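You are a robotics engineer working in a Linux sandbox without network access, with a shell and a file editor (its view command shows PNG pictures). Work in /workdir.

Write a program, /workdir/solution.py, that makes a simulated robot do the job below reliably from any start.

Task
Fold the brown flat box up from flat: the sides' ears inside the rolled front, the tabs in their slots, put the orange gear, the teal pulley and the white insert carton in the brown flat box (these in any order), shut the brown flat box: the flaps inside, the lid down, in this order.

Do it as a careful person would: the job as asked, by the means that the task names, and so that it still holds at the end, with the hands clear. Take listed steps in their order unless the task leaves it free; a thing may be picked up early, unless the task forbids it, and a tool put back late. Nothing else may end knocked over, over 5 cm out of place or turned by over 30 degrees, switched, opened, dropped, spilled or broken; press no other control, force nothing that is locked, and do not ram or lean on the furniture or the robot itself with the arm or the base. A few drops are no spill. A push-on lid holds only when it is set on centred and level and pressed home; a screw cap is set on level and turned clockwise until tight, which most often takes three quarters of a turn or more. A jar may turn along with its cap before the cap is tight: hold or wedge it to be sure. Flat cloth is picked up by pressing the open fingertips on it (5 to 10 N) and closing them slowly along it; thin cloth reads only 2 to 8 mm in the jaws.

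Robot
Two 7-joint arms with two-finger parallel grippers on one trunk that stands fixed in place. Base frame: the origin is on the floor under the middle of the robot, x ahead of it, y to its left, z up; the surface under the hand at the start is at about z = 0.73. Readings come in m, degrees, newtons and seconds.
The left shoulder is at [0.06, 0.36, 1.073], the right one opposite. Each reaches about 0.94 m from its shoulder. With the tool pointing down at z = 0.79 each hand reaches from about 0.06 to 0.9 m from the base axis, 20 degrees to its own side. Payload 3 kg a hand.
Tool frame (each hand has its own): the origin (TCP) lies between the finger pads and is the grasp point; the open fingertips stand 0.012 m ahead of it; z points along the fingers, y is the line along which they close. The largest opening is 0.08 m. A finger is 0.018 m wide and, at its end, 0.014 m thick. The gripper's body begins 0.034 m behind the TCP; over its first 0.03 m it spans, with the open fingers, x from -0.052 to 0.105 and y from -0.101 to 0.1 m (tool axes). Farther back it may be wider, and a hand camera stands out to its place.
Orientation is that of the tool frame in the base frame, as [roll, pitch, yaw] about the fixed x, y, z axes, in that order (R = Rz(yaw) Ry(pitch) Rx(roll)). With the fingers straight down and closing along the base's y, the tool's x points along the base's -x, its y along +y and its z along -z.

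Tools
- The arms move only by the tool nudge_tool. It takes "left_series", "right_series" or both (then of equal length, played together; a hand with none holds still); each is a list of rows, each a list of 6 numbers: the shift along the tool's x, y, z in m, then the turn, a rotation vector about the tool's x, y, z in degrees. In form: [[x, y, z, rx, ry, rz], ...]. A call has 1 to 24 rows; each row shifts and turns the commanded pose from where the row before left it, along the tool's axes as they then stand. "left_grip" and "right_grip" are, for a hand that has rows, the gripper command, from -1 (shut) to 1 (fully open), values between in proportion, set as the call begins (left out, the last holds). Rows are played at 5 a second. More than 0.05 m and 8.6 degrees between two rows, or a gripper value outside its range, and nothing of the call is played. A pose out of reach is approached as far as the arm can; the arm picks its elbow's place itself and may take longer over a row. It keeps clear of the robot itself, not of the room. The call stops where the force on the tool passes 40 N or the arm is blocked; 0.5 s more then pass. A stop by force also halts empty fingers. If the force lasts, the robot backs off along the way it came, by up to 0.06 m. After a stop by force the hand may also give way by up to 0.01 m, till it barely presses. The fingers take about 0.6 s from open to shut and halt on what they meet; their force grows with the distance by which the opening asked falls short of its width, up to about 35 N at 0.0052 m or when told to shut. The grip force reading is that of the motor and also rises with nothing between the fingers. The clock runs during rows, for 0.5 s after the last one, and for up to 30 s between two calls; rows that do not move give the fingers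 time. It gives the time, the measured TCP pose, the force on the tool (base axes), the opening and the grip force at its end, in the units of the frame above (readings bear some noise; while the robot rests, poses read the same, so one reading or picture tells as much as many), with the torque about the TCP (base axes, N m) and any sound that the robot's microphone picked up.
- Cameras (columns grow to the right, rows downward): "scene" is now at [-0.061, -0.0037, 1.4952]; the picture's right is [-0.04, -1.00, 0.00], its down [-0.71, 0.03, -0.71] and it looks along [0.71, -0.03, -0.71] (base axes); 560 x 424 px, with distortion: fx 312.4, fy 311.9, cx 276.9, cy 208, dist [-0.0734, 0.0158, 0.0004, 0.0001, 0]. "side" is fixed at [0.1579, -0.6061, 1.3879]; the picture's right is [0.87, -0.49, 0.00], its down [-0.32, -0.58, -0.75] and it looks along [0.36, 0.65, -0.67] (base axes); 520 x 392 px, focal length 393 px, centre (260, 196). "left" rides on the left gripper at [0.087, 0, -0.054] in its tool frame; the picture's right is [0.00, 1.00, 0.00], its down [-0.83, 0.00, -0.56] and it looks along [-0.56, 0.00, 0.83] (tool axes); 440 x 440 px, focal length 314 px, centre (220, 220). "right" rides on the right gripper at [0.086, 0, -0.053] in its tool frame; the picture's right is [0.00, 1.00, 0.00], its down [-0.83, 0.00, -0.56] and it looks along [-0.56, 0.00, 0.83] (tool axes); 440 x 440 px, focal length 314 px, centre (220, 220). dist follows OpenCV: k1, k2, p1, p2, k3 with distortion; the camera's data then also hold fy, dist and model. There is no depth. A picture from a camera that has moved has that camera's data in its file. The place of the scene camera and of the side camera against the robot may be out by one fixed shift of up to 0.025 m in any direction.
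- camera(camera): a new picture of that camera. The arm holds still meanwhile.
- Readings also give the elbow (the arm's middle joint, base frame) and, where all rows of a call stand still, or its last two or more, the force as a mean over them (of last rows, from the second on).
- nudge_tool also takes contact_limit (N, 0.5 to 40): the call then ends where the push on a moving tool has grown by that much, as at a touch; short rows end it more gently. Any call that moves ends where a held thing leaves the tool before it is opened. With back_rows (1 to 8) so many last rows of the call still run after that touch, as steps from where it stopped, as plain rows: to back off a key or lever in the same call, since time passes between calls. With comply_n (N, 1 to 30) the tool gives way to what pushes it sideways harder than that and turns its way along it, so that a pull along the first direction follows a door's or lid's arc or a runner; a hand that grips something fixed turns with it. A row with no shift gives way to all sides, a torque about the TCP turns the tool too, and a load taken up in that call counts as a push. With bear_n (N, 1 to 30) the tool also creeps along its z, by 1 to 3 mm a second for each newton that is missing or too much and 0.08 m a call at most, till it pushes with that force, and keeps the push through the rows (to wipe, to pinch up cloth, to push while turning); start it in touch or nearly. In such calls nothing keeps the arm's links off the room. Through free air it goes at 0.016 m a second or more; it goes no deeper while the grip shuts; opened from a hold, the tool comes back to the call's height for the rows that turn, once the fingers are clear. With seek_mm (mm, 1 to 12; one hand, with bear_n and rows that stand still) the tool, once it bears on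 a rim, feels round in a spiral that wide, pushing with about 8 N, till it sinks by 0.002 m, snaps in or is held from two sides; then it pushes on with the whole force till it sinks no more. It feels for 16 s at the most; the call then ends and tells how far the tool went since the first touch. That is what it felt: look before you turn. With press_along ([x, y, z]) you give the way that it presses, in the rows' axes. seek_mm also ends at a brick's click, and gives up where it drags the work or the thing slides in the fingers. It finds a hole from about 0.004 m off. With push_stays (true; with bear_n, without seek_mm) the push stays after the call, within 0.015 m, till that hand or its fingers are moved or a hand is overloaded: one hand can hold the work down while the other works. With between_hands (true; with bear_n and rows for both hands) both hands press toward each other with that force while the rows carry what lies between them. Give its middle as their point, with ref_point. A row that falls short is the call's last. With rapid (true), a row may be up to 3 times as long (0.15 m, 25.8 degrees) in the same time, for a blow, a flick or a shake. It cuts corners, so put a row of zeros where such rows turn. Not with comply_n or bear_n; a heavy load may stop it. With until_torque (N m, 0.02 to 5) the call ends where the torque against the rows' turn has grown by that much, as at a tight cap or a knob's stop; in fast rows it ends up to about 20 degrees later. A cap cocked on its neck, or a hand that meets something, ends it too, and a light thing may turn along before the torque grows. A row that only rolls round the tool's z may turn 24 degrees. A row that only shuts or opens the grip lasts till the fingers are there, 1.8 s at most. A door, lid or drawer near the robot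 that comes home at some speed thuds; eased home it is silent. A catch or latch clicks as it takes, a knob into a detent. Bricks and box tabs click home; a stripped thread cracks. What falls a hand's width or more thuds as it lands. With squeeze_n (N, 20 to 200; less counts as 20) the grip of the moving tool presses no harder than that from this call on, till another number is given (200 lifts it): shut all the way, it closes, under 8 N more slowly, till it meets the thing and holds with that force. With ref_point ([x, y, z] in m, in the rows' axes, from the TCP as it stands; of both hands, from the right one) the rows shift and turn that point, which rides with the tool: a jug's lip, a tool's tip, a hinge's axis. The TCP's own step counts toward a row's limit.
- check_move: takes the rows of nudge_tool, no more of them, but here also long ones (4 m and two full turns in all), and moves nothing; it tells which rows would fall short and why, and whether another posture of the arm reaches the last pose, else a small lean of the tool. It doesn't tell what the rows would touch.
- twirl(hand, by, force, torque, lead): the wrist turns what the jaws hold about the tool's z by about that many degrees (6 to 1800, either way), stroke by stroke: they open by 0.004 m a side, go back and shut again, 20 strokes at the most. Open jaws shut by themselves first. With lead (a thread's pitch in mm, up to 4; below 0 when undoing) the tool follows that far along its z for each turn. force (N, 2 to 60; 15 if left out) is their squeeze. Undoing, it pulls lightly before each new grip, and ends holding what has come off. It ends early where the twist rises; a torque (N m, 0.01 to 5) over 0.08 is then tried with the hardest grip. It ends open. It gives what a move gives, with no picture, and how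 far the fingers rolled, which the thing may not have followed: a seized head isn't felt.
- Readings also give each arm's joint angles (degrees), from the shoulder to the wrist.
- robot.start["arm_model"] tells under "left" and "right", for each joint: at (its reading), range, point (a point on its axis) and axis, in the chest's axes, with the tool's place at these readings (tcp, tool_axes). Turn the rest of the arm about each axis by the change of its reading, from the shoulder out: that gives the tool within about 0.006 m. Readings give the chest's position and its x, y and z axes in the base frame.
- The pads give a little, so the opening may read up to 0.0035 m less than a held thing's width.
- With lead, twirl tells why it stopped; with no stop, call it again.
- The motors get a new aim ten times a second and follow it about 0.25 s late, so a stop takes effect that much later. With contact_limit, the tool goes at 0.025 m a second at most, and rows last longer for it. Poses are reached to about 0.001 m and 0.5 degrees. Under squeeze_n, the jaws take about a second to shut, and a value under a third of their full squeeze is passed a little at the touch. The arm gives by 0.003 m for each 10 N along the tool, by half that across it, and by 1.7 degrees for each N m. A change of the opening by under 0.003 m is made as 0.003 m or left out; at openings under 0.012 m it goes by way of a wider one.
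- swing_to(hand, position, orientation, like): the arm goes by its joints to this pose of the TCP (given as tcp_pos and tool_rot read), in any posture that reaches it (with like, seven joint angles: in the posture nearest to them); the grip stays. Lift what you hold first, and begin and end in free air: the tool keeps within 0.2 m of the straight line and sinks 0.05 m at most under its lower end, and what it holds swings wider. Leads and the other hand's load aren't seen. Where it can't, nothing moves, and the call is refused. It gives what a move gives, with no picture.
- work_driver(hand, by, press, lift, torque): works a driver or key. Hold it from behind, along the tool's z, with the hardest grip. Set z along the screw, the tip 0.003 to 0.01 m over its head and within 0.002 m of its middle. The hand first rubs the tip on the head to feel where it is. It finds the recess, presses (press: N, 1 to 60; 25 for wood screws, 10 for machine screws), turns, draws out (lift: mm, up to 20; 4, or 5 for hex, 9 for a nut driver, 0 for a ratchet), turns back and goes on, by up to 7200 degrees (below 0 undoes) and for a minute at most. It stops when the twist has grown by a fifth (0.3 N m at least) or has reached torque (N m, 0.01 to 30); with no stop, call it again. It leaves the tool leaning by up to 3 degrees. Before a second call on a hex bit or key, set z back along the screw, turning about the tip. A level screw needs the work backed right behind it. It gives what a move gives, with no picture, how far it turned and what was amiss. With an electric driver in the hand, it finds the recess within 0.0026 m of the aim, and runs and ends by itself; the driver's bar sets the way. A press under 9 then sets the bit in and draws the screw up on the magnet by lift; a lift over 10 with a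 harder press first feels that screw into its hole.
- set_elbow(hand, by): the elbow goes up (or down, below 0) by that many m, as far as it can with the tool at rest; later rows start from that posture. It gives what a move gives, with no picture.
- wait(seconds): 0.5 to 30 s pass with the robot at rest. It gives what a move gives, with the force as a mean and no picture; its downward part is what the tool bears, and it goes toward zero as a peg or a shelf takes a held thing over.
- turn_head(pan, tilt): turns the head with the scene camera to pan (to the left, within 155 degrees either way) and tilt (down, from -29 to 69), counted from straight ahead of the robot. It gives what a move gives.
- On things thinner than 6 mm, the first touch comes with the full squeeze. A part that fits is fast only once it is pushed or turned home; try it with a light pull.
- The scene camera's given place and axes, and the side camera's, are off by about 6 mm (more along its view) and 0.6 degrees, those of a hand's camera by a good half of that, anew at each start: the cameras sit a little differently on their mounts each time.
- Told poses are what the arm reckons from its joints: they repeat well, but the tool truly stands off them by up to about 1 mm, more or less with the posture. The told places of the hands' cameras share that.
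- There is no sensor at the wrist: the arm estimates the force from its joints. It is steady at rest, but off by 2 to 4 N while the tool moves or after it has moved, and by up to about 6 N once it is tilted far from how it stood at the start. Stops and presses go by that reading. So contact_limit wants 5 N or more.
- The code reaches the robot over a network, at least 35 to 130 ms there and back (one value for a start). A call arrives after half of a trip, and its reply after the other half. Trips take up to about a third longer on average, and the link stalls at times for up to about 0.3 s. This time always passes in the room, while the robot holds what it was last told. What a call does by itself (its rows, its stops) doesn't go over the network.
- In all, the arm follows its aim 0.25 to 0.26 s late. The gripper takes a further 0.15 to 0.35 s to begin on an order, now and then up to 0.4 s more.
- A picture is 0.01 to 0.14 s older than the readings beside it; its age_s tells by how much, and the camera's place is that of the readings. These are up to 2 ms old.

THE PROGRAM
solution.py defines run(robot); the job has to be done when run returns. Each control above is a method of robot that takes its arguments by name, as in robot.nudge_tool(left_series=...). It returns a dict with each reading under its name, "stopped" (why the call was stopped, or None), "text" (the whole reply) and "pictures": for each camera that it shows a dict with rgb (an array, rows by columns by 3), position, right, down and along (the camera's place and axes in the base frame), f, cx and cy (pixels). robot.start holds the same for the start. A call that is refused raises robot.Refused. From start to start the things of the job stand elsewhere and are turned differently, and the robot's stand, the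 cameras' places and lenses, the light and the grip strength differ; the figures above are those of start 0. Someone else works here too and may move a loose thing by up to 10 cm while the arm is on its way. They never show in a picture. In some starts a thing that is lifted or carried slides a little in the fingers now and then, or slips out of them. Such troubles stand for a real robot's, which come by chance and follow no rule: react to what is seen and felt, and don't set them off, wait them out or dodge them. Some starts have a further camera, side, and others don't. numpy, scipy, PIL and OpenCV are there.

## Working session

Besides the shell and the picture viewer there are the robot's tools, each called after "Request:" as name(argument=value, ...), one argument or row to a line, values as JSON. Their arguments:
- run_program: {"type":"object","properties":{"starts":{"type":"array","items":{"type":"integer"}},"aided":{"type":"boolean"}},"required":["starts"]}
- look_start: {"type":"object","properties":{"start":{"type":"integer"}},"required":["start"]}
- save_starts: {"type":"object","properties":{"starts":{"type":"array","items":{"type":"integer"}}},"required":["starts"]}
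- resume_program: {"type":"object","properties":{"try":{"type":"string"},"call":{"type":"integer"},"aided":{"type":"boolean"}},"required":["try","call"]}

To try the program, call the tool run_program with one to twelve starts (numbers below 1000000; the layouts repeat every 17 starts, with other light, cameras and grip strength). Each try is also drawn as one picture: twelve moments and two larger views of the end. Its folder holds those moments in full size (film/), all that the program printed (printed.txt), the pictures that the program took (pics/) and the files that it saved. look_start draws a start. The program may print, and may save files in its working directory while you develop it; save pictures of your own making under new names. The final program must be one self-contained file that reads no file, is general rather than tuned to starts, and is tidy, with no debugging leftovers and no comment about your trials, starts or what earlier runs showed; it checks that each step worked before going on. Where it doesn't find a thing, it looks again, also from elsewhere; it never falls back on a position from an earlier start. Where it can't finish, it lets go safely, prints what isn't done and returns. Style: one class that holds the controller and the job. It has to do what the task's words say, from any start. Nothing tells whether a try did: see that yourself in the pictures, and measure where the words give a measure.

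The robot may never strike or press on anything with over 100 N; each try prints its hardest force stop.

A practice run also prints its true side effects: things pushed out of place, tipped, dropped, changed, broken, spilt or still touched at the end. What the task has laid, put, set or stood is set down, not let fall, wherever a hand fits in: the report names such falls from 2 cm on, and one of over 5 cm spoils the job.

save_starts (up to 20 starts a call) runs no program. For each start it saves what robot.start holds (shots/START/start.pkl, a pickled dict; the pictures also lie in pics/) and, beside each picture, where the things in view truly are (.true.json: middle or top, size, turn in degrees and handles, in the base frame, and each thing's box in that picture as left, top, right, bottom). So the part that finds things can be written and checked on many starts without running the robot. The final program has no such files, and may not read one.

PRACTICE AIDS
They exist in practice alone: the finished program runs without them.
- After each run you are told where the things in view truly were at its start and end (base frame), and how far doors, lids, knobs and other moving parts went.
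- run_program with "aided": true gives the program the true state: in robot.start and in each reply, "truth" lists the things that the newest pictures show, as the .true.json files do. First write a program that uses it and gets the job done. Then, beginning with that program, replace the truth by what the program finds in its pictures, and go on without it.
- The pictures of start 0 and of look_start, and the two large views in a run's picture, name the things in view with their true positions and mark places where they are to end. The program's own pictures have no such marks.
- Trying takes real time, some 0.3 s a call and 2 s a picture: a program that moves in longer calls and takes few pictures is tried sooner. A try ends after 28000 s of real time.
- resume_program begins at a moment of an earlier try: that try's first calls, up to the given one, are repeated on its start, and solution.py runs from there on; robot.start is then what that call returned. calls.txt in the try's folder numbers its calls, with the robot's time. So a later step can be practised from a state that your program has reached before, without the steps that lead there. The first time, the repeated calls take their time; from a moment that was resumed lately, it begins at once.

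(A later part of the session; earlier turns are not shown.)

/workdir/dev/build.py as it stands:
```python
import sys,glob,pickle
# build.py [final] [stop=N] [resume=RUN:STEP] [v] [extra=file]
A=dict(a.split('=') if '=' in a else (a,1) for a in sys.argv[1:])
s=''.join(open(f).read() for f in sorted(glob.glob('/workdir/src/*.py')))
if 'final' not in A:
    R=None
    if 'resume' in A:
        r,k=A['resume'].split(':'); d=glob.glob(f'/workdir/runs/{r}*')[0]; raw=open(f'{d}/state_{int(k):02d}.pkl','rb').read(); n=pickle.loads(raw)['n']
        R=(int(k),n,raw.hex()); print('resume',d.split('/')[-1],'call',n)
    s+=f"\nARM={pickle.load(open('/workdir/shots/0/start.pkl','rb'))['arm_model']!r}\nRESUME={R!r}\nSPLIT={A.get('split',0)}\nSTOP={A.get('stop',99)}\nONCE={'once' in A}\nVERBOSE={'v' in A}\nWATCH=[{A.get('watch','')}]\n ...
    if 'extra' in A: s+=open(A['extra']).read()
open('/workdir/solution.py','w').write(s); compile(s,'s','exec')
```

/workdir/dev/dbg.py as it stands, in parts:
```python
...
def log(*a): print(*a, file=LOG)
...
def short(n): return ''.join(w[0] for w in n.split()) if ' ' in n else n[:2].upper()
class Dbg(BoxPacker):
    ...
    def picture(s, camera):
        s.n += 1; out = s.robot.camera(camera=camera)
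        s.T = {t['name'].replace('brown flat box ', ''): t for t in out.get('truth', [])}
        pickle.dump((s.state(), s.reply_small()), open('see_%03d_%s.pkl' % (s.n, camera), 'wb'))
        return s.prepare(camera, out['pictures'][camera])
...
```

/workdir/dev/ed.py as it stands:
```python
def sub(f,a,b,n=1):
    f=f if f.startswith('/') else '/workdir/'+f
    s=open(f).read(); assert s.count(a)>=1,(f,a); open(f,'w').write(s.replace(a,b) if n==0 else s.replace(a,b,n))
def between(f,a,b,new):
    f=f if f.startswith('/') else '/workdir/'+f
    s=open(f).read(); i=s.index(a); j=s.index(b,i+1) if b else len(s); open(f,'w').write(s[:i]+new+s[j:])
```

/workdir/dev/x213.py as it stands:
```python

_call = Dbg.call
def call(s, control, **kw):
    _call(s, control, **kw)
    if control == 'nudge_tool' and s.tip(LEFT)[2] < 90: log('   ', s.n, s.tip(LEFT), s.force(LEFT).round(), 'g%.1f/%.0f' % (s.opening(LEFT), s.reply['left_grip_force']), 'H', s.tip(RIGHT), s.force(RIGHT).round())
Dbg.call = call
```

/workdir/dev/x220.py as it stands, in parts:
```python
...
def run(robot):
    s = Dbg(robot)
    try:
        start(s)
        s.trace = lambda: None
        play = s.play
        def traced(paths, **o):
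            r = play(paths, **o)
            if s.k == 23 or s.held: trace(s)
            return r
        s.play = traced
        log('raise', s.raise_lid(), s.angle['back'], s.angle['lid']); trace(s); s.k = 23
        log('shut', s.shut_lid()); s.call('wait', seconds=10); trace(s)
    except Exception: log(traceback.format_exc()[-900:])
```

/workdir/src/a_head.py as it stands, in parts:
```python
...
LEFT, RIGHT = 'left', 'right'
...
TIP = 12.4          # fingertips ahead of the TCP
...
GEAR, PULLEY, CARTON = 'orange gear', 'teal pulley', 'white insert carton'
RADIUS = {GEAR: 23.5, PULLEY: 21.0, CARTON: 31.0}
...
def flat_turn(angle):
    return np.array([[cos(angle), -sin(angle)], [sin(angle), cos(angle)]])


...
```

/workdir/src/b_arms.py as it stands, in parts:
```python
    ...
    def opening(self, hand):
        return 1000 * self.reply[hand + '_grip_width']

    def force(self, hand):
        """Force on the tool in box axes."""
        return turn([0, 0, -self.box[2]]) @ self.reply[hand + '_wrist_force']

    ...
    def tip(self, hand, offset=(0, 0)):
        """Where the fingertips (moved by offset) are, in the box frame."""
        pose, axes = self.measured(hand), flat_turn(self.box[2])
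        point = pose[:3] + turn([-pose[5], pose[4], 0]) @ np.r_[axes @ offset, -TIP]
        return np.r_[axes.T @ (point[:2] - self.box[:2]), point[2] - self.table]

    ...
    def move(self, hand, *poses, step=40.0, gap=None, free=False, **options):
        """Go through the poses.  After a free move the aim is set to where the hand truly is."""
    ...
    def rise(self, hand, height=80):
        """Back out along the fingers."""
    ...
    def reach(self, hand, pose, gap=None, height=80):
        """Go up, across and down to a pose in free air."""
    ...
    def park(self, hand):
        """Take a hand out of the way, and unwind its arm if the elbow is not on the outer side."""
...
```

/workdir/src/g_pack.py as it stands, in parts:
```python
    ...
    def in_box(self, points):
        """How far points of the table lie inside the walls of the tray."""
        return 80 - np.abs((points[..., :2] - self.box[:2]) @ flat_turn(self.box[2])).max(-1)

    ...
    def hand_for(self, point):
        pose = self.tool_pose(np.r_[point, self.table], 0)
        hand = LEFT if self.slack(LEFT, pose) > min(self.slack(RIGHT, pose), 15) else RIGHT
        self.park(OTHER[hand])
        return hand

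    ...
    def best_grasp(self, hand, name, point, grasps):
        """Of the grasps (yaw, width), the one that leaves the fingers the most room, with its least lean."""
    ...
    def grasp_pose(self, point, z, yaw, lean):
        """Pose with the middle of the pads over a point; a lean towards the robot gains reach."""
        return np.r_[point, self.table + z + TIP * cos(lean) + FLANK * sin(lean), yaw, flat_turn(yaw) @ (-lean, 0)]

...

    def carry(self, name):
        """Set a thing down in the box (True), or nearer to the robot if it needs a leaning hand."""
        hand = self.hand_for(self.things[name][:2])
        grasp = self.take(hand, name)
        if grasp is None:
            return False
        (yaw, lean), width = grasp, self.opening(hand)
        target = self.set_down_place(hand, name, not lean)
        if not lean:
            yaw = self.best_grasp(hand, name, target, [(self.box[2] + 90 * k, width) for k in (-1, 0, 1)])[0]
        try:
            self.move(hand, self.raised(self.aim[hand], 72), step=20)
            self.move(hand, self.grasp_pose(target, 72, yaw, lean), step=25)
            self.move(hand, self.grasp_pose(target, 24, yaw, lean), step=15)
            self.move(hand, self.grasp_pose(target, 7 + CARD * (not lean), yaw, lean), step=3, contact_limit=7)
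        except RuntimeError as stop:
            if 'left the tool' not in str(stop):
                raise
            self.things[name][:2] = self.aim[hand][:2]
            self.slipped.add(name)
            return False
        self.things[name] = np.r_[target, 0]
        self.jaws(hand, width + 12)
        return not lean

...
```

Request:
resume_program(
  try="085_start213",
  call=248,
  aided=true,
)

```text
start 213: the program ran to its end; ended at 522 s after 34 calls; force stops 0; side effects: parts box lid is still touched; picture: runs/092_start213/film.png
truly, at the start (base frame, m): brown flat box middle [0.688, -0.049, 0.731], turned 168.0 degrees; orange gear middle [0.528, 0.203, 0.741], turned 144.0 degrees; brown flat box inside top [0.687, -0.051, 0.733], turned 168.0 degrees; teal pulley middle [0.614, 0.225, 0.74], turned 53.0 degrees; white insert carton middle [0.718, 0.227, 0.74], turned -106.0 degrees; brown flat box back wall middle [0.663, -0.159, 0.731], turned to -0.0 degrees (shut 90.0, open 0.0); brown flat box right back ear middle [0.554, -0.134, 0.731], turned to 0.0 degrees (shut 90.0, open 0.0); brown flat box right side middle [0.578, -0.025, 0.731], turned to 0.0 degrees (shut 90.0, open 0.0); brown flat box lid middle [0.64, -0.263, 0.731], turned to 0.0 degrees (shut 90.0, open 0.0); brown flat box right lid wing middle [0.54, -0.244, 0.731], turned to 0.0 degrees (shut 90.0, open 0.0); brown flat box left back ear middle [0.773, -0.182, 0.731], turned to 0.0 degrees (shut 90.0, open 0.0); brown flat box left side middle [0.797, -0.073, 0.731], turned to 0.0 degrees (shut 90.0, open 0.0); brown flat box left lid wing middle [0.739, -0.288, 0.731], turned to 0.0 degrees (shut 90.0, open 0.0); brown flat box front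 wall middle [0.712, 0.061, 0.731], turned to -0.0 degrees (shut 90.0, open 0.0); brown flat box right front ear middle [0.603, 0.085, 0.731], turned to -0.0 degrees (shut 90.0, open 0.0); brown flat box wall top middle [0.718, 0.089, 0.731], turned to -0.0 degrees (shut 90.0, open 0.0)
truly, at the end (base frame, m): brown flat box middle [0.66, -0.068, 0.732], turned 178.0 degrees; orange gear middle [0.528, 0.203, 0.741], turned 144.0 degrees; brown flat box inside top [0.66, -0.07, 0.733], turned 178.0 degrees; teal pulley middle [0.614, 0.225, 0.74], turned 53.0 degrees; white insert carton middle [0.718, 0.227, 0.74], turned -106.0 degrees; brown flat box lid middle [0.651, -0.288, 0.731], turned to 0.0 degrees (shut 90.0, open 0.0); brown flat box back wall middle [0.655, -0.181, 0.731], turned to -0.0 degrees (shut 90.0, open 0.0); brown flat box left lid wing middle [0.753, -0.295, 0.732], turned to 0.2 degrees (shut 90.0, open 0.0); brown flat box right lid wing middle [0.549, -0.287, 0.732], turned to 0.1 degrees (shut 90.0, open 0.0); brown flat box left back ear middle [0.715, -0.156, 0.758], turned to 85.9 degrees (shut 90.0, open 0.0); brown flat box right back ear middle [0.598, -0.151, 0.758], turned to 86.3 degrees (shut 90.0, open 0.0); brown flat box lid flap middle [0.647, -0.39, 0.731], turned to 0.0 degrees (shut 90.0, open 0.0); brown flat box wall top middle [0.663, 0.015, 0.783], turned to 79.3 degrees (shut 90.0, open 0.0); brown flat box inner wall middle [0.663, 0.011, 0.759], turned to 99.8 degrees (shut 90.0, open 0.0); brown flat box front wall middle [0.663, 0.018, 0.757], turned to 89.5 degrees (shut 90.0, open 0.0); brown flat box right front ear middle [0.606, 0.017, 0.758], turned to 89.6 degrees (shut 90.0, open 0.0)
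truly, parts that move: brown flat box back wall turns from 90 (shut) to 0 (open) degrees: -0 at the start, -0.8 to 0.5 on the way, -0 at the end; brown flat box right back ear turns from 90 (shut) to 0 (open) degrees: 0 at the start, -8.2 to 146.8 on the way, 86.3 at the end; brown flat box right side turns from 90 (shut) to 0 (open) degrees: 0 at the start, 0 to 140 on the way, 88 at the end; brown flat box lid turns from 90 (shut) to 0 (open) degrees: 0 at the start, 0 to 1.1 on the way, 0 at the end; brown flat box right lid wing turns from 90 (shut) to 0 (open) degrees: 0 at the start, 0 to 0.1 on the way, 0.1 at the end; brown flat box left back ear turns from 90 (shut) to 0 (open) degrees: 0 at the start, -6.8 to 145.8 on the way, 85.9 at the end; brown flat box left side turns from 90 (shut) to 0 (open) degrees: 0 at the start, 0 to 139.1 on the way, 86.7 at the end; brown flat box left lid wing turns from 90 (shut) to 0 (open) degrees: 0 at the start, 0 to 0.2 on the way, 0.2 at the end
```

```bash
cd /workdir; cat runs/092_start213/log.txt | cut -c1-200
```

```text
12 the front rolled over and its tabs in their slots call 248 t 465
   look 258 l 0.99 [659.6 -68.9  -2.1] err [-0.4  0.1 -0.1] iw 34/9 RI 0/25
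    260 [  0.9 209.5  30. ] [-0.  1. -0.] g0.0/17 H [   0.9 -185.1    4.6] [ 1. -2. 25.]
    261 [ -0.1 127.4  73.2] [0. 1. 2.] g0.0/17 H [   0.9 -185.1    4.6] [ 0. -4. 26.]
    262 [ -0.2 127.4  72.3] [1. 2. 1.] g51.5/0 H [   0.9 -185.1    4.6] [ 1. -3. 25.]
    263 [-1.1 66.7 57.6] [-1.  4.  4.] g51.5/0 H [   0.9 -185.1    4.6] [ 1. -3. 25.]
    264 [-0.7 73.6 58.7] [-2. -2.  4.] g52.3/0 H [   0.9 -185.1    4.6] [ 1. -3. 25.]
    265 [-0.5 75.7 36.6] [-0. -3.  5.] g52.6/2 H [   0.9 -185.1    4.6] [ 1. -3. 25.]
    266 [-0.3 71.1 34. ] [0. 1. 3.] g39.4/1 H [   0.9 -185.1    4.6] [ 1. -2. 25.]
    267 [-0.5 73.5 29.7] [-0. -1.  4.] g32.8/1 H [   0.9 -185.1    4.6] [ 2. -3. 25.]
    268 [-0.7 75.9 26.8] [ 0. -3.  4.] g26.9/1 H [   0.9 -185.1    4.6] [ 1. -3. 25.]
    269 [-0.7 81.  23.1] [-0. -5.  4.] g21.1/1 H [   0.9 -185.1    4.6] [ 1. -2. 25.]
    270 [-0.8 81.5 16.1] [-0. -2.  4.] g14.8/2 H [   0.8 -185.1    4.6] [ 1. -3. 25.]
    271 [-0.6 83.8 15. ] [1. 1. 2.] g9.4/24 H [   0.7 -185.     4.6] [ 1. -3. 25.]
    272 [-1.5 81.9 15.6] [-1. -4. -1.] g22.6/2 H [   0.7 -185.     4.6] [ 1. -3. 25.]
    273 [-1.6 91.  15.9] [ 1. -8. -2.] g23.8/3 H [   0.7 -185.     4.6] [ 1. -3. 25.]
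    274 [-1.2 90.7  8.9] [-2. -4.  6.] g23.0/1 H [   0.7 -184.9    4.6] [ 1. -2. 25.]
   heard 275 click, click
    275 [-0.7 90.2  6.9] [-8. -3. 17.] g22.2/1 H [   0.7 -184.9    4.6] [ 2. -3. 24.]
    276 [-0.8 87.2 15.7] [-1.  1. -0.] g22.2/0 H [   0.8 -184.9    4.6] [ 1. -2. 25.]
    277 [-0.5 87.4 15.4] [-1.  0. -1.] g30.0/0 H [   0.8 -184.9    4.6] [ 1. -3. 25.]
    278 [-0.2 86.9 80.2] [ 0. -1. -0.] g30.0/0 H [   0.8 -184.9    4.6] [ 0. -3. 26.]
   look 281 l 0.89 [659.9 -68.9  -2.2] err [-0.1 -0.9 -0.2] RI 84/79 iw 96/100
END 282 t 522 err [-0.1 -0.9 -0.2] LI 0/0 BA 0/-0 fw 0/0 nw 0/0 fbe 86/86 nbe 86/86 FL 0/0 RI 84/79 iw 96/100 FR 90/90 nfe 90/90
```

```bash
cd /workdir && ls runs | tail -3 && diff -r bak/src_082 src
```

```text
090_start220
091_start220
092_start213
diff -r bak/src_082/b_arms.py src/b_arms.py
128c128,129
<         """Move on to a pose even when card that only brushes both fingers is reported as dropped."""
---
>         """Move on to a pose even when card that only brushes both fingers is reported as dropped, or when
>         the box slides under the holding hand and so overloads it."""
137c138
<                 if 'left the tool' not in str(stop):
---
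>                 if not ('left the tool' in str(stop) or held and f'({OTHER[hand]} hand): the force' in str(stop)):
146a148,152
> 
>     def pinch(self, hand, **options):
>         """Shut the jaws.  True if one layer of card is between them."""
>         self.jaws(hand, 0, **options)
>         return 1 < self.opening(hand) < 6
diff -r bak/src_082/f_fold.py src/f_fold.py
128,129c128
<         self.jaws(hand, 0, squeeze_n=20)
<         gripped = 1 < self.opening(hand) < 6
---
>         gripped = self.pinch(hand, squeeze_n=20)
176,181c175,185
<         self.reach(LEFT, pad(210, 30, 0, 10), 0, 120)
<         self.move(LEFT, pad(192, 36, 0, 10), pad(174, 54, 0, 10), pad(139, 72, 0, 10), pad(127, 72, 0, 15), step=6)
<         self.angle.update(dict.fromkeys(('front', 'rim', 'inner wall'), 50))
<         self.jaws(LEFT, 52)
<         self.move(LEFT, *[pad(v, z, 52, 15) for v, z in ((70, 74), (55, 70), (42, 63))], step=4)
<         self.move(LEFT, *[pad(v, z, 52, 15) for v, z in ((47, 63), (50, 63), (50, 57), (50.5, 51), (53, 40))], step=2)
---
>         if self.angle['rim'] > 50:      # rolled before: it lies curled, and only has to be stood up again
>             self.reach(LEFT, pad(130, 62, 52, 30), 52, 120)
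>             self.move(LEFT, pad(48, 62, 52, 30), pad(46, 59, 52, 15), step=5)
>         else:
>             self.reach(LEFT, pad(210, 30, 0, 10), 0, 120)
>             self.move(LEFT, pad(192, 36, 0, 10), pad(174, 54, 0, 10), pad(139, 72, 0, 10), pad(127, 72, 0, 15), step=6)
>             self.angle.update(dict.fromkeys(('front', 'rim', 'inner wall'), 50))
>             self.jaws(LEFT, 52)
>             self.move(LEFT, *[pad(v, z, 52, 15) for v, z in ((70, 74), (55, 70), (42, 63))], step=4)
>             self.move(LEFT, pad(47, 63, 52, 15), pad(50, 63, 52, 15), step=2)
>         self.move(LEFT, *[pad(v, z, 52, 15) for v, z in ((50, 57), (50.5, 51), (53, 40))], step=2)
184a189
>         self.angle.update({'rim': 56, 'inner wall': 60})
284,285c289
<         self.jaws(hand, 0)
<         if not 1 < self.opening(hand) < 6:
---
>         if not self.pinch(hand):
diff -r bak/src_082/h_shut.py src/h_shut.py
35c35
<     def pin(self, v=83, z=51):
---
>     def pin(self, v=84, z=51):
38a39,41
>     def look_at_lid(self):
>         self.look(RIGHT, 0, -150, 90, 240, unsure=[panel for panel in ('back', 'lid') if panel in self.loose])
> 
40c43
<         if self.held != (LEFT, 0, 83):
---
>         if self.held != (LEFT, 0, 84):
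42c45
<             self.look(RIGHT, 0, -150, 90, 240)
---
>             self.look_at_lid()
47c50,55
<             self.held = (LEFT, 0, 83)
---
>             self.held = (LEFT, 0, 84)
> 
>     def square_ears(self):
>         """Push both back ears in, for one that stands out over the back keeps it from rising."""
>         self.reach(RIGHT, self.on_box(0, -118, 25, 90), 80)
>         self.move(RIGHT, self.on_box(0, -87, 25, 90), self.on_box(0, -105, 25, 90), step=4)
54a63,65
>     def lid_slope(self):
>         return self.angle['back'] + self.angle['lid']
> 
63,68c74,82
<         self.reach(RIGHT, grip(0, 80), 30)
<         self.move(RIGHT, grip(0))
<         self.jaws(RIGHT, 0, squeeze_n=20)
<         gripped = 1 < self.opening(RIGHT) < 6
<         if gripped:
<             self.move(RIGHT, *[grip(slope) for slope in np.linspace(0, 80, 20)[1:]])
---
>         rest = self.lid_slope()
>         if rest > 17:
>             return True
>         self.square_ears()
>         self.reach(RIGHT, grip(rest, 80), 30)
>         self.move(RIGHT, grip(rest))
>         if self.pinch(RIGHT, squeeze_n=20):
>             self.loose.update(('back', 'lid'))
>             self.move(RIGHT, *[grip(slope) for slope in np.linspace(rest, 80, 20)[1:]])
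71c85,86
<             self.angle.update(back=22, lid=8)
---
>             self.angle.update(back=24, lid=4)
>             rest = 40
73,74c88,93
<         self.move(RIGHT, grip(40 * gripped, 70), free=True)
<         return gripped
---
>         self.move(RIGHT, grip(rest, 70), free=True)
>         before = self.box
>         self.look_at_lid()
>         if np.linalg.norm(self.box - before) < 5:       # the flat lid gave the truer place
>             self.box = before
>         return self.lid_slope() > 17
```

```bash
cd /workdir && cat > dev/x213.py <<'E'

_call = Dbg.call
def call(s, control, **kw):
    _call(s, control, **kw)
    if control == 'nudge_tool' and s.tip(LEFT)[2] < 90: log('   ', s.n, s.tip(LEFT), s.force(LEFT).round(), 'g%.1f/%.0f' % (s.opening(LEFT), s.reply['left_grip_force']), 'H', s.tip(RIGHT), s.force(RIGHT).round())
Dbg.call = call
FAULT = ['abort', 'spike']
_play = Dbg.play
def play(s, paths, **o):
    if FAULT and list(paths) == [LEFT] and abs(paths[LEFT][-1][2] - s.table - TIP - 5) < 0.01:
        if FAULT.pop(0) == 'abort': raise RuntimeError('forced')
        paths = {**paths, RIGHT: np.linspace(s.aim[RIGHT], s.aim[RIGHT] - (0, 0, 12, 0, 0, 0), len(paths[LEFT]) + 1)[1:]}
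    return _play(s, paths, **o)
Dbg.play = play
_follow = Dbg.follow
def follow(s, view, unsure=()):
    _follow(s, view, unsure); log('   true', {short(n): s.T[n]['now'] for n in ('front wall', 'wall top', 'inner wall') if n in s.T})
Dbg.follow = follow
E
python3 dev/build.py resume=085_start213:12 stop=13 extra=dev/x213.py
```

```text
resume 085_start213 call 248
```

Request:
resume_program(
  try="085_start213",
  call=248,
  aided=true,
)

```text
start 213: the program ran to its end; ended at 643 s after 105 calls; force stops 2, the hardest at 45 N; side effects: parts box lid is still touched; picture: runs/093_start213/film.png
truly, at the start (base frame, m): brown flat box middle [0.688, -0.049, 0.731], turned 168.0 degrees; orange gear middle [0.528, 0.203, 0.741], turned 144.0 degrees; brown flat box inside top [0.687, -0.051, 0.733], turned 168.0 degrees; teal pulley middle [0.614, 0.225, 0.74], turned 53.0 degrees; white insert carton middle [0.718, 0.227, 0.74], turned -106.0 degrees; brown flat box back wall middle [0.663, -0.159, 0.731], turned to -0.0 degrees (shut 90.0, open 0.0); brown flat box right back ear middle [0.554, -0.134, 0.731], turned to 0.0 degrees (shut 90.0, open 0.0); brown flat box right side middle [0.578, -0.025, 0.731], turned to 0.0 degrees (shut 90.0, open 0.0); brown flat box lid middle [0.64, -0.263, 0.731], turned to 0.0 degrees (shut 90.0, open 0.0); brown flat box right lid wing middle [0.54, -0.244, 0.731], turned to 0.0 degrees (shut 90.0, open 0.0); brown flat box left back ear middle [0.773, -0.182, 0.731], turned to 0.0 degrees (shut 90.0, open 0.0); brown flat box left side middle [0.797, -0.073, 0.731], turned to 0.0 degrees (shut 90.0, open 0.0); brown flat box left lid wing middle [0.739, -0.288, 0.731], turned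 to 0.0 degrees (shut 90.0, open 0.0); brown flat box front wall middle [0.712, 0.061, 0.731], turned to -0.0 degrees (shut 90.0, open 0.0); brown flat box right front ear middle [0.603, 0.085, 0.731], turned to -0.0 degrees (shut 90.0, open 0.0); brown flat box wall top middle [0.718, 0.089, 0.731], turned to -0.0 degrees (shut 90.0, open 0.0)
truly, at the end (base frame, m): brown flat box middle [0.645, -0.047, 0.732], turned 180.0 degrees; orange gear middle [0.528, 0.203, 0.741], turned 144.0 degrees; brown flat box inside top [0.645, -0.049, 0.734], turned 180.0 degrees; teal pulley middle [0.614, 0.225, 0.74], turned 53.0 degrees; white insert carton middle [0.718, 0.227, 0.74], turned -106.0 degrees; brown flat box lid middle [0.645, -0.266, 0.731], turned to 1.2 degrees (shut 90.0, open 0.0); brown flat box back wall middle [0.645, -0.159, 0.732], turned to -1.6 degrees (shut 90.0, open 0.0); brown flat box left lid wing middle [0.747, -0.27, 0.732], turned to 0.3 degrees (shut 90.0, open 0.0); brown flat box right lid wing middle [0.543, -0.27, 0.732], turned to 0.4 degrees (shut 90.0, open 0.0); brown flat box lid flap middle [0.645, -0.369, 0.732], turned to 0.8 degrees (shut 90.0, open 0.0); brown flat box left back ear middle [0.704, -0.133, 0.759], turned to 85.4 degrees (shut 90.0, open 0.0); brown flat box right back ear middle [0.587, -0.132, 0.759], turned to 85.9 degrees (shut 90.0, open 0.0); brown flat box wall top middle [0.646, 0.037, 0.783], turned to 78.9 degrees (shut 90.0, open 0.0); brown flat box inner wall middle [0.646, 0.033, 0.759], turned to 100.2 degrees (shut 90.0, open 0.0); brown flat box front wall middle [0.646, 0.04, 0.757], turned to 89.6 degrees (shut 90.0, open 0.0); brown flat box right front ear middle [0.588, 0.037, 0.758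], turned to 89.6 degrees (shut 90.0, open 0.0)
truly, parts that move: brown flat box back wall turns from 90 (shut) to 0 (open) degrees: -0 at the start, -2.6 to 1.6 on the way, -1.6 at the end; brown flat box right back ear turns from 90 (shut) to 0 (open) degrees: 0 at the start, 0 to 86.3 on the way, 85.9 at the end; brown flat box right side turns from 90 (shut) to 0 (open) degrees: 0 at the start, 0 to 90.2 on the way, 88.7 at the end; brown flat box lid turns from 90 (shut) to 0 (open) degrees: 0 at the start, 0 to 2.7 on the way, 1.2 at the end; brown flat box right lid wing turns from 90 (shut) to 0 (open) degrees: 0 at the start, 0 to 0.4 on the way, 0.4 at the end; brown flat box left back ear turns from 90 (shut) to 0 (open) degrees: 0 at the start, 0 to 86 on the way, 85.4 at the end; brown flat box left side turns from 90 (shut) to 0 (open) degrees: 0 at the start, 0 to 88.2 on the way, 87.8 at the end; brown flat box left lid wing turns from 90 (shut) to 0 (open) degrees: 0 at the start, 0 to 0.3 on the way, 0.3 at the end
Trouble: forced
```

```bash
cd /workdir; cat runs/093_start213/log.txt | cut -c1-200 | tail -n +14
```

```text
    269 [ 0.2 81.3 23.3] [-1. -0. -0.] g20.7/2 H [   0.9 -185.8    5. ] [ 0. -2.  0.]
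    270 [ 0.2 81.1 23.6] [ 1. -0. -1.] g21.1/2 H [   1.  -185.8    4.6] [ 0. -1. 26.]
    271 [-0.6 81.5 21.8] [ 0. -2.  3.] g20.7/2 H [   1.  -185.8    4.6] [ 0. -1. 27.]
   STOP 272 stopped in row 3 (left hand): the held thing left the tool; the commanded pose is now the measured one [-0.2 83.3 15.4] [-0.7 -0.6 -1.4] [   1.2 -185.6    5. ] [-1.1 -1.2  3.1]
    272 [-0.2 83.3 15.4] [-1. -1. -1.] g24.2/2 H [   1.2 -185.6    5. ] [-1. -1.  3.]
    273 [ 0.3 84.2 16.2] [ 1.  2. -1.] g15.2/3 H [   1.2 -186.3    4.5] [-1. -1. 31.]
    274 [ 0.4 84.3 14.9] [1. 2. 1.] g15.2/3 H [   1.2 -186.3    4.5] [-1. -1. 31.]
    275 [ 0.7 87.2 14.6] [-2.  9.  2.] g9.0/24 H [   1.3 -186.5    4.5] [-1. -1. 30.]
    276 [-0.4 86.3 15.1] [-1. -3. -0.] g22.6/1 H [   1.3 -186.5    4.5] [-1. -1. 30.]
    277 [-0.3 93.7 15.7] [  1. -10.  -2.] g23.8/5 H [   1.3 -186.5    4.5] [-1. -1. 30.]
   TROUBLE 277 forced
    278 [-1.2 91.4 16.2] [-2. -3. -1.] g33.9/1 H [   1.3 -186.5    4.5] [-1. -1. 30.]
   STOP 279 stopped in row 2 (right hand): the force on the tool passed its limit at 40 N (the readings are from after the [-2.3 91.1 75.4] [ 0.5 -0.4 -0.9] [   1.7 -180.6    5.1] [0.9 0.1 2.5]
    279 [-2.3 91.1 75.4] [ 1. -0. -1.] g33.5/0 H [   1.7 -180.6    5.1] [1. 0. 2.]
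   plan [665.3 -53.4  -2.2] -> [645. -60.   0.] edge 450
   look 292 l 0.9 [662.9 -53.8  -1.9] err [-0.1  0.2  0.1] iw 48/70
   true {'fw': 51.3, 'iw': 70.5}
    293 [-86.4  31.2  80.3] [ 1. -0.  0.] g30.0/0 H [-178.4 -452.1  247.8] [ 1. -1. -2.]
    294 [-86.3  32.   19.2] [-1.  0.  1.] g30.0/0 H [-178.6 -452.1  247.8] [ 2. -1. -1.]
    295 [-86.3  32.1  19.2] [-1.  0.  0.] g2.7/25 H [-178.5 -452.1  247.8] [ 2. -1. -2.]
    296 [-86.3  32.1  19.2] [-1.  0.  0.] g2.7/25 H [-178.5 -452.1  247.8] [ 2. -1. -1.]
    297 [-105.    23.2   20.4] [0. 1. 1.] g2.7/24 H [-178.5 -452.2  247.8] [ 2. -1. -2.]
    298 [-86.3  32.7  20.4] [0. 0. 1.] g30.0/0 H [-175.3 -439.9  247.8] [ 2. -1. -1.]
    299 [-86.5  48.9  80.6] [ 0. -0. -0.] g30.0/0 H [-175.  -439.8  247.7] [ 3. -2. -2.]
   look 302 l 1.0 [645.1 -59.2   0.2] err [-0.9 -0.2  0.2] iw 44/70 RI 56/33 ns 82/83
   true {'fw': 51.0, 'wt': 32.8, 'iw': 70.4}
   look 312 l 0.99 [645.2 -59.    0.2] err [-0.8  0.   0.2] iw 43/70 RI 56/33
   true {'fw': 51.0, 'wt': 32.8, 'iw': 70.4}
    314 [  1.  152.7  49.3] [-1.  1.  1.] g51.9/0 H [   0.3 -185.6    4.7] [ 3. -0. 24.]
    315 [ 0.4 71.9 51.9] [-2.  1. -0.] g52.3/1 H [   0.3 -185.6    4.7] [ 4.  1. 22.]
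    316 [-0.3 75.5 37.4] [-1. -5.  8.] g53.4/4 H [   0.3 -185.6    4.7] [ 3. -0. 23.]
    317 [ 0.2 73.1 32.6] [-0.  2.  1.] g38.6/1 H [   0.3 -185.6    4.7] [ 3.  0. 23.]
    318 [ 0.  74.6 28.2] [ 1. -2.  2.] g33.1/1 H [   0.3 -185.6    4.7] [ 3. -0. 23.]
    319 [-0.3 77.6 25. ] [-2. -3.  2.] g28.5/1 H [   0.3 -185.6    4.7] [ 3. -0. 23.]
    320 [-0.4 82.9 20.5] [-2. -3.  2.] g20.3/1 H [   0.3 -185.6    4.7] [ 2. -0. 24.]
    321 [-0.2 83.6 15.8] [-2. -3.  2.] g14.4/1 H [   0.3 -185.5    4.7] [ 3. -0. 23.]
    322 [-0.3 83.5 14. ] [-1. -2.  1.] g9.0/24 H [   0.3 -185.6    4.7] [ 2. -0. 24.]
    323 [-0.3 83.9 15.4] [-1. -1. -0.] g22.2/0 H [   0.2 -185.5    4.7] [ 2. -0. 24.]
    324 [-0.9 91.4 15.3] [  0. -11.  -2.] g24.2/5 H [   0.  -185.1    4.7] [ 2.  0. 24.]
   STOP 325 stopped in row 4 (right hand): the force on the tool passed its limit at 45 N (the readings are from after the [ 0.5 91.7 12.2] [ 0.2 -0.6  0.2] [   1.1 -185.1    4.9] [ 0.5 -0.1  2.9]
    325 [ 0.5 91.7 12.2] [ 0. -1.  0.] g22.6/2 H [   1.1 -185.1    4.9] [ 0. -0.  3.]
    326 [ 0.3 91.4 12.7] [2. 1. 0.] g22.6/2 H [   1.  -185.1    4.5] [ 4. -0. 28.]
    327 [-0.7 92.1  9.7] [-1. -1.  9.] g22.2/1 H [   1.  -185.1    4.5] [ 5.  0. 28.]
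    328 [-0.5 91.8  9.1] [-6.  1. 21.] g23.4/3 H [   1.  -185.1    4.5] [ 6.  1. 27.]
    329 [-0.2 91.3  8.8] [-6.  4. 23.] g24.2/4 H [   1.  -185.1    4.5] [ 6.  0. 27.]
    330 [-0.4 91.5  8.9] [-6. -1. 21.] g23.4/4 H [   1.  -185.1    4.5] [ 5.  0. 27.]
    331 [ 0.2 90.9 13.2] [-2. 17. -1.] g17.9/11 H [   0.5 -187.     4.5] [ 2. -4. 29.]
    332 [ 0.6 92.9 13.8] [ 0. 18.  1.] g9.4/23 H [   0.6 -189.5    4.5] [ 3. -8. 30.]
    333 [-1.8 90.8 15.5] [-1. -4. -1.] g22.6/1 H [   0.5 -189.5    4.5] [ 3. -7. 30.]
    334 [-2.2 98.8 16.1] [-1. -7. -2.] g23.4/3 H [   0.5 -189.     4.5] [ 2. -6. 30.]
    335 [-1.8 99.6  9.2] [-4. -3.  7.] g22.6/1 H [   0.5 -189.     4.5] [ 3. -6. 29.]
    336 [-1.5 99.1  8.3] [-9. -0. 19.] g22.2/0 H [   0.5 -189.     4.5] [ 4. -5. 29.]
    337 [-1.5 98.7  8.3] [-11.   3.  21.] g22.2/0 H [   0.5 -189.     4.5] [ 5. -5. 28.]
    338 [-1.5 99.3  8.3] [-9. -1. 20.] g22.2/1 H [   0.5 -189.     4.5] [ 4. -6. 29.]
    339 [-1.1 92.  15.5] [ 0. -1. -1.] g14.8/1 H [   0.6 -188.4    4.3] [ 2. -5. 30.]
    340 [-0.7 94.1 13.7] [-2.  3.  0.] g9.0/24 H [   0.6 -188.3    4.3] [ 3. -5. 30.]
    341 [-1.6 93.4 15.9] [-2. -2. -1.] g22.6/0 H [   0.6 -188.3    4.3] [ 3. -4. 30.]
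    342 [ -1.6 102.3  16.3] [ -2. -10.  -2.] g24.2/4 H [   0.5 -187.5    4.3] [ 3. -3. 30.]
    343 [ -0.5 102.6   9.1] [-0. -7.  4.] g23.4/4 H [   0.5 -187.4    4.3] [ 3. -3. 29.]
    344 [ -0.4 101.9   7.2] [-6. -4. 16.] g22.6/1 H [   0.5 -187.4    4.3] [ 4. -3. 29.]
   heard 345 click, click
    345 [ -0.3 101.7   7.1] [-7. -1. 17.] g22.2/0 H [   0.5 -187.4    4.3] [ 4. -3. 28.]
    346 [ -0.4 102.1   7.1] [-3. -8. 15.] g22.6/1 H [   0.5 -187.4    4.3] [ 4. -3. 29.]
    347 [-0.7 96.4 14.9] [-1. -0. -1.] g22.2/0 H [   0.5 -187.4    4.3] [ 3. -3. 29.]
    348 [-1.2 97.3 15.8] [-0. -1. -0.] g30.0/0 H [   0.5 -187.4    4.3] [ 3. -3. 30.]
    349 [-1.7 96.7 80.1] [-0. -0. -1.] g30.0/0 H [   0.5 -187.4    4.3] [ 3. -3. 29.]
   look 352 l 0.83 [645.6 -48.    0.1] err [ 0.6 -1.   0.1] RI 84/79 iw 96/100
   true {'fw': 89.6, 'wt': 78.9, 'iw': 100.2}
END 353 t 642 err [ 0.6 -1.   0.1] LI 0/1 BA 0/-2 fw 0/0 nw 0/0 FL 0/1 fbe 86/85 nbe 86/86 RI 84/79 iw 96/100 FR 90/90 nfe 90/90
```

```bash
cd /workdir; cp -r src bak/src_093; python3 - <<'E'
exec(open('/workdir/dev/ed.py').read())
sub('src/g_pack.py','''    def carry(self, name):''','''    def slide(self, hand, name, towards):
        """Draw a thing some way towards a point, bearing lightly on its top with the shut fingers."""
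        point = self.things[name][:2]
        yaw, _, lean = self.best_grasp(hand, name, point, [(self.box[2] + 90 * k, 0) for k in (-1, 0, 1)])
        self.reach(hand, self.grasp_pose(point, 58, yaw, lean), 0)
        self.move(hand, self.grasp_pose(point, 8, yaw, lean), step=5, contact_limit=6)
        bearing = self.aim[hand] - (0, 0, 2, 0, 0, 0)
        way = 30 * (towards - point) / np.linalg.norm(towards - point)
        self.move(hand, bearing, bearing + np.r_[way, 0, 0, 0, 0], step=3)
        self.rise(hand)

    def carry(self, name):''')
sub('src/g_pack.py','''        if grasp is None:
            return False
''','''        if grasp is None:
            if 0 < self.in_box(self.things[name]) < RADIUS[name] + 18:
                self.slide(hand, name, self.box[:2])
            return False
''')
between('dev/x220.py',"        s.trace = lambda: None","    except",'''        s.trace = lambda: None
        s.park(LEFT); s.packed = {}
        def where():
            s.park(LEFT); s.park(RIGHT); s.picture('scene'); t = s.T['brown flat box']
            s.box = np.array([t['centre'][0] * 1000, t['centre'][1] * 1000, t['yaw'] % 360 - 180])
            for n in RADIUS:
                if n in s.T: s.things[n] = np.r_[1000 * np.array(s.T[n]['centre'][:2]), s.T[n]['yaw']]
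            log('  box', s.box, {n[:4]: ((s.things[n][:2] - s.box[:2]) @ flat_turn(s.box[2])).round().tolist() + [s.T[n]['tilt'] if n in s.T else None] for n in s.things})
        where()
        for name, corner in ((CARTON, (-80, 80)), (PULLEY, (80, -80)), (GEAR, (-80, -80))):
            for k in range(2):
                s.slide(s.hand_for(s.things[name][:2]), name, s.box[:2] + flat_turn(s.box[2]) @ corner); where()
''')
E
python3 dev/build.py resume=085_start220:22 extra=dev/x220.py
```

```text
resume 085_start220 call 463
```

Request:
resume_program(
  try="084_start220",
  call=503,
  aided=true,
)

```text
start 220: the program ran to its end; ended at 967 s after 65 calls; force stops 0; side effects: none; picture: runs/094_start220/film.png
truly, at the start (base frame, m): brown flat box middle [0.603, -0.142, 0.731], turned 173.0 degrees; orange gear middle [0.456, 0.08, 0.741], turned 141.0 degrees; brown flat box inside top [0.603, -0.144, 0.733], turned 173.0 degrees; teal pulley middle [0.537, 0.15, 0.74], turned 23.0 degrees; white insert carton middle [0.752, 0.085, 0.74], turned -104.0 degrees; brown flat box lid middle [0.576, -0.359, 0.731], turned to 0.0 degrees (shut 90.0, open 0.0); brown flat box back wall middle [0.589, -0.253, 0.731], turned to -0.0 degrees (shut 90.0, open 0.0); brown flat box right lid wing middle [0.474, -0.35, 0.731], turned to 0.0 degrees (shut 90.0, open 0.0); brown flat box left lid wing middle [0.677, -0.375, 0.731], turned to 0.0 degrees (shut 90.0, open 0.0); brown flat box lid flap middle [0.563, -0.461, 0.731], turned to 0.0 degrees (shut 90.0, open 0.0); brown flat box right back ear middle [0.478, -0.239, 0.731], turned to 0.0 degrees (shut 90.0, open 0.0); brown flat box left back ear middle [0.7, -0.267,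 0.731], turned to 0.0 degrees (shut 90.0, open 0.0); brown flat box inner wall middle [0.624, 0.026, 0.731], turned to -0.0 degrees (shut 90.0, open 0.0); brown flat box right side middle [0.492, -0.128, 0.731], turned to 0.0 degrees (shut 90.0, open 0.0); brown flat box left side middle [0.714, -0.156, 0.731], turned to 0.0 degrees (shut 90.0, open 0.0); brown flat box wall top middle [0.621, -0.002, 0.731], turned to -0.0 degrees (shut 90.0, open 0.0)
truly, at the end (base frame, m): brown flat box middle [0.551, -0.061, 0.731], turned 177.0 degrees; orange gear middle [0.486, -0.124, 0.744], turned 167.0 degrees; brown flat box inside top [0.551, -0.063, 0.733], turned 177.0 degrees; teal pulley middle [0.612, -0.127, 0.743], turned 53.0 degrees; white insert carton middle [0.529, -0.018, 0.743], turned -4.0 degrees; brown flat box lid flap middle [0.536, -0.373, 0.75], turned to 58.6 degrees (shut 90.0, open 0.0); brown flat box right lid wing middle [0.459, -0.28, 0.751], turned to 93.1 degrees (shut 90.0, open 0.0); brown flat box lid middle [0.54, -0.28, 0.731], turned to -0.0 degrees (shut 90.0, open 0.0); brown flat box left lid wing middle [0.621, -0.288, 0.751], turned to 92.6 degrees (shut 90.0, open 0.0); brown flat box right back ear middle [0.487, -0.15, 0.757], turned to 72.0 degrees (shut 90.0, open 0.0); brown flat box back wall middle [0.545, -0.174, 0.731], turned to 0.0 degrees (shut 90.0, open 0.0); brown flat box wall top middle [0.555, 0.022, 0.783], turned to 88.0 degrees (shut 90.0, open 0.0); brown flat box left back ear middle [0.605, -0.15, 0.757], turned to 85.5 degrees (shut 90.0, open 0.0); brown flat box front wall middle [0.555, 0.025, 0.757], turned to 89.4 degrees (shut 90.0, open 0.0)
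truly, parts that move: brown flat box lid turns from 90 (shut) to 0 (open) degrees: 0 at the start, 0 to 0 on the way, -0 at the end; brown flat box back wall turns from 90 (shut) to 0 (open) degrees: -0 at the start, -0 to -0 on the way, 0 at the end; brown flat box right lid wing turns from 90 (shut) to 0 (open) degrees: 0 at the start, 0 to 93.1 on the way, 93.1 at the end; brown flat box left lid wing turns from 90 (shut) to 0 (open) degrees: 0 at the start, 0 to 92.6 on the way, 92.6 at the end; brown flat box lid flap turns from 90 (shut) to 0 (open) degrees: 0 at the start, 0 to 58.7 on the way, 58.6 at the end; brown flat box right back ear turns from 90 (shut) to 0 (open) degrees: 0 at the start, 0 to 77.1 on the way, 72 at the end; brown flat box left back ear turns from 90 (shut) to 0 (open) degrees: 0 at the start, 0 to 85.6 on the way, 85.5 at the end; brown flat box inner wall turns from 90 (shut) to 0 (open) degrees: -0 at the start, -0 to 91.2 on the way, 91.2 at the end
```

```bash
cd /workdir; cat runs/094_start220/log.txt | cut -c1-200
```

```text
  box [564. -53.  -3.] {'oran': [-32.0, -39.0, 0], 'teal': [34.0, -27.0, 0], 'whit': [-1.0, 26.0, 0]}
   grasp 511 left [564. -27.] [-3.  0.  0.]
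  box [560. -50.  -2.] {'oran': [-32.0, -38.0, 0], 'teal': [34.0, -28.0, 0], 'whit': [-16.0, 36.0, 0]}
   grasp 522 left [545. -13.] [-2.  0.  0.]
  box [553. -46.  -2.] {'oran': [-32.0, -38.0, 0], 'teal': [35.0, -28.0, 0], 'whit': [-23.0, 42.0, 0]}
   grasp 531 left [587. -75.] [-2.  0.  0.]
  box [553. -46.  -2.] {'oran': [-32.0, -38.0, 0], 'teal': [55.0, -49.0, 0], 'whit': [-23.0, 42.0, 0]}
   grasp 540 left [606. -97.] [-2.  0.  0.]
  box [562. -54.  -3.] {'oran': [-31.0, -39.0, 0], 'teal': [64.0, -63.0, 0], 'whit': [-24.0, 42.0, 0]}
   grasp 549 left [529. -91.] [-3.  0.  0.]
  box [562. -54.  -3.] {'oran': [-54.0, -59.0, 0], 'teal': [64.0, -63.0, 0], 'whit': [-24.0, 42.0, 0]}
   grasp 560 left [ 505. -110.] [-93.   0.   0.]
  box [551. -61.  -3.] {'oran': [-62.0, -66.0, 0], 'teal': [64.0, -63.0, 0], 'whit': [-24.0, 42.0, 0]}
```

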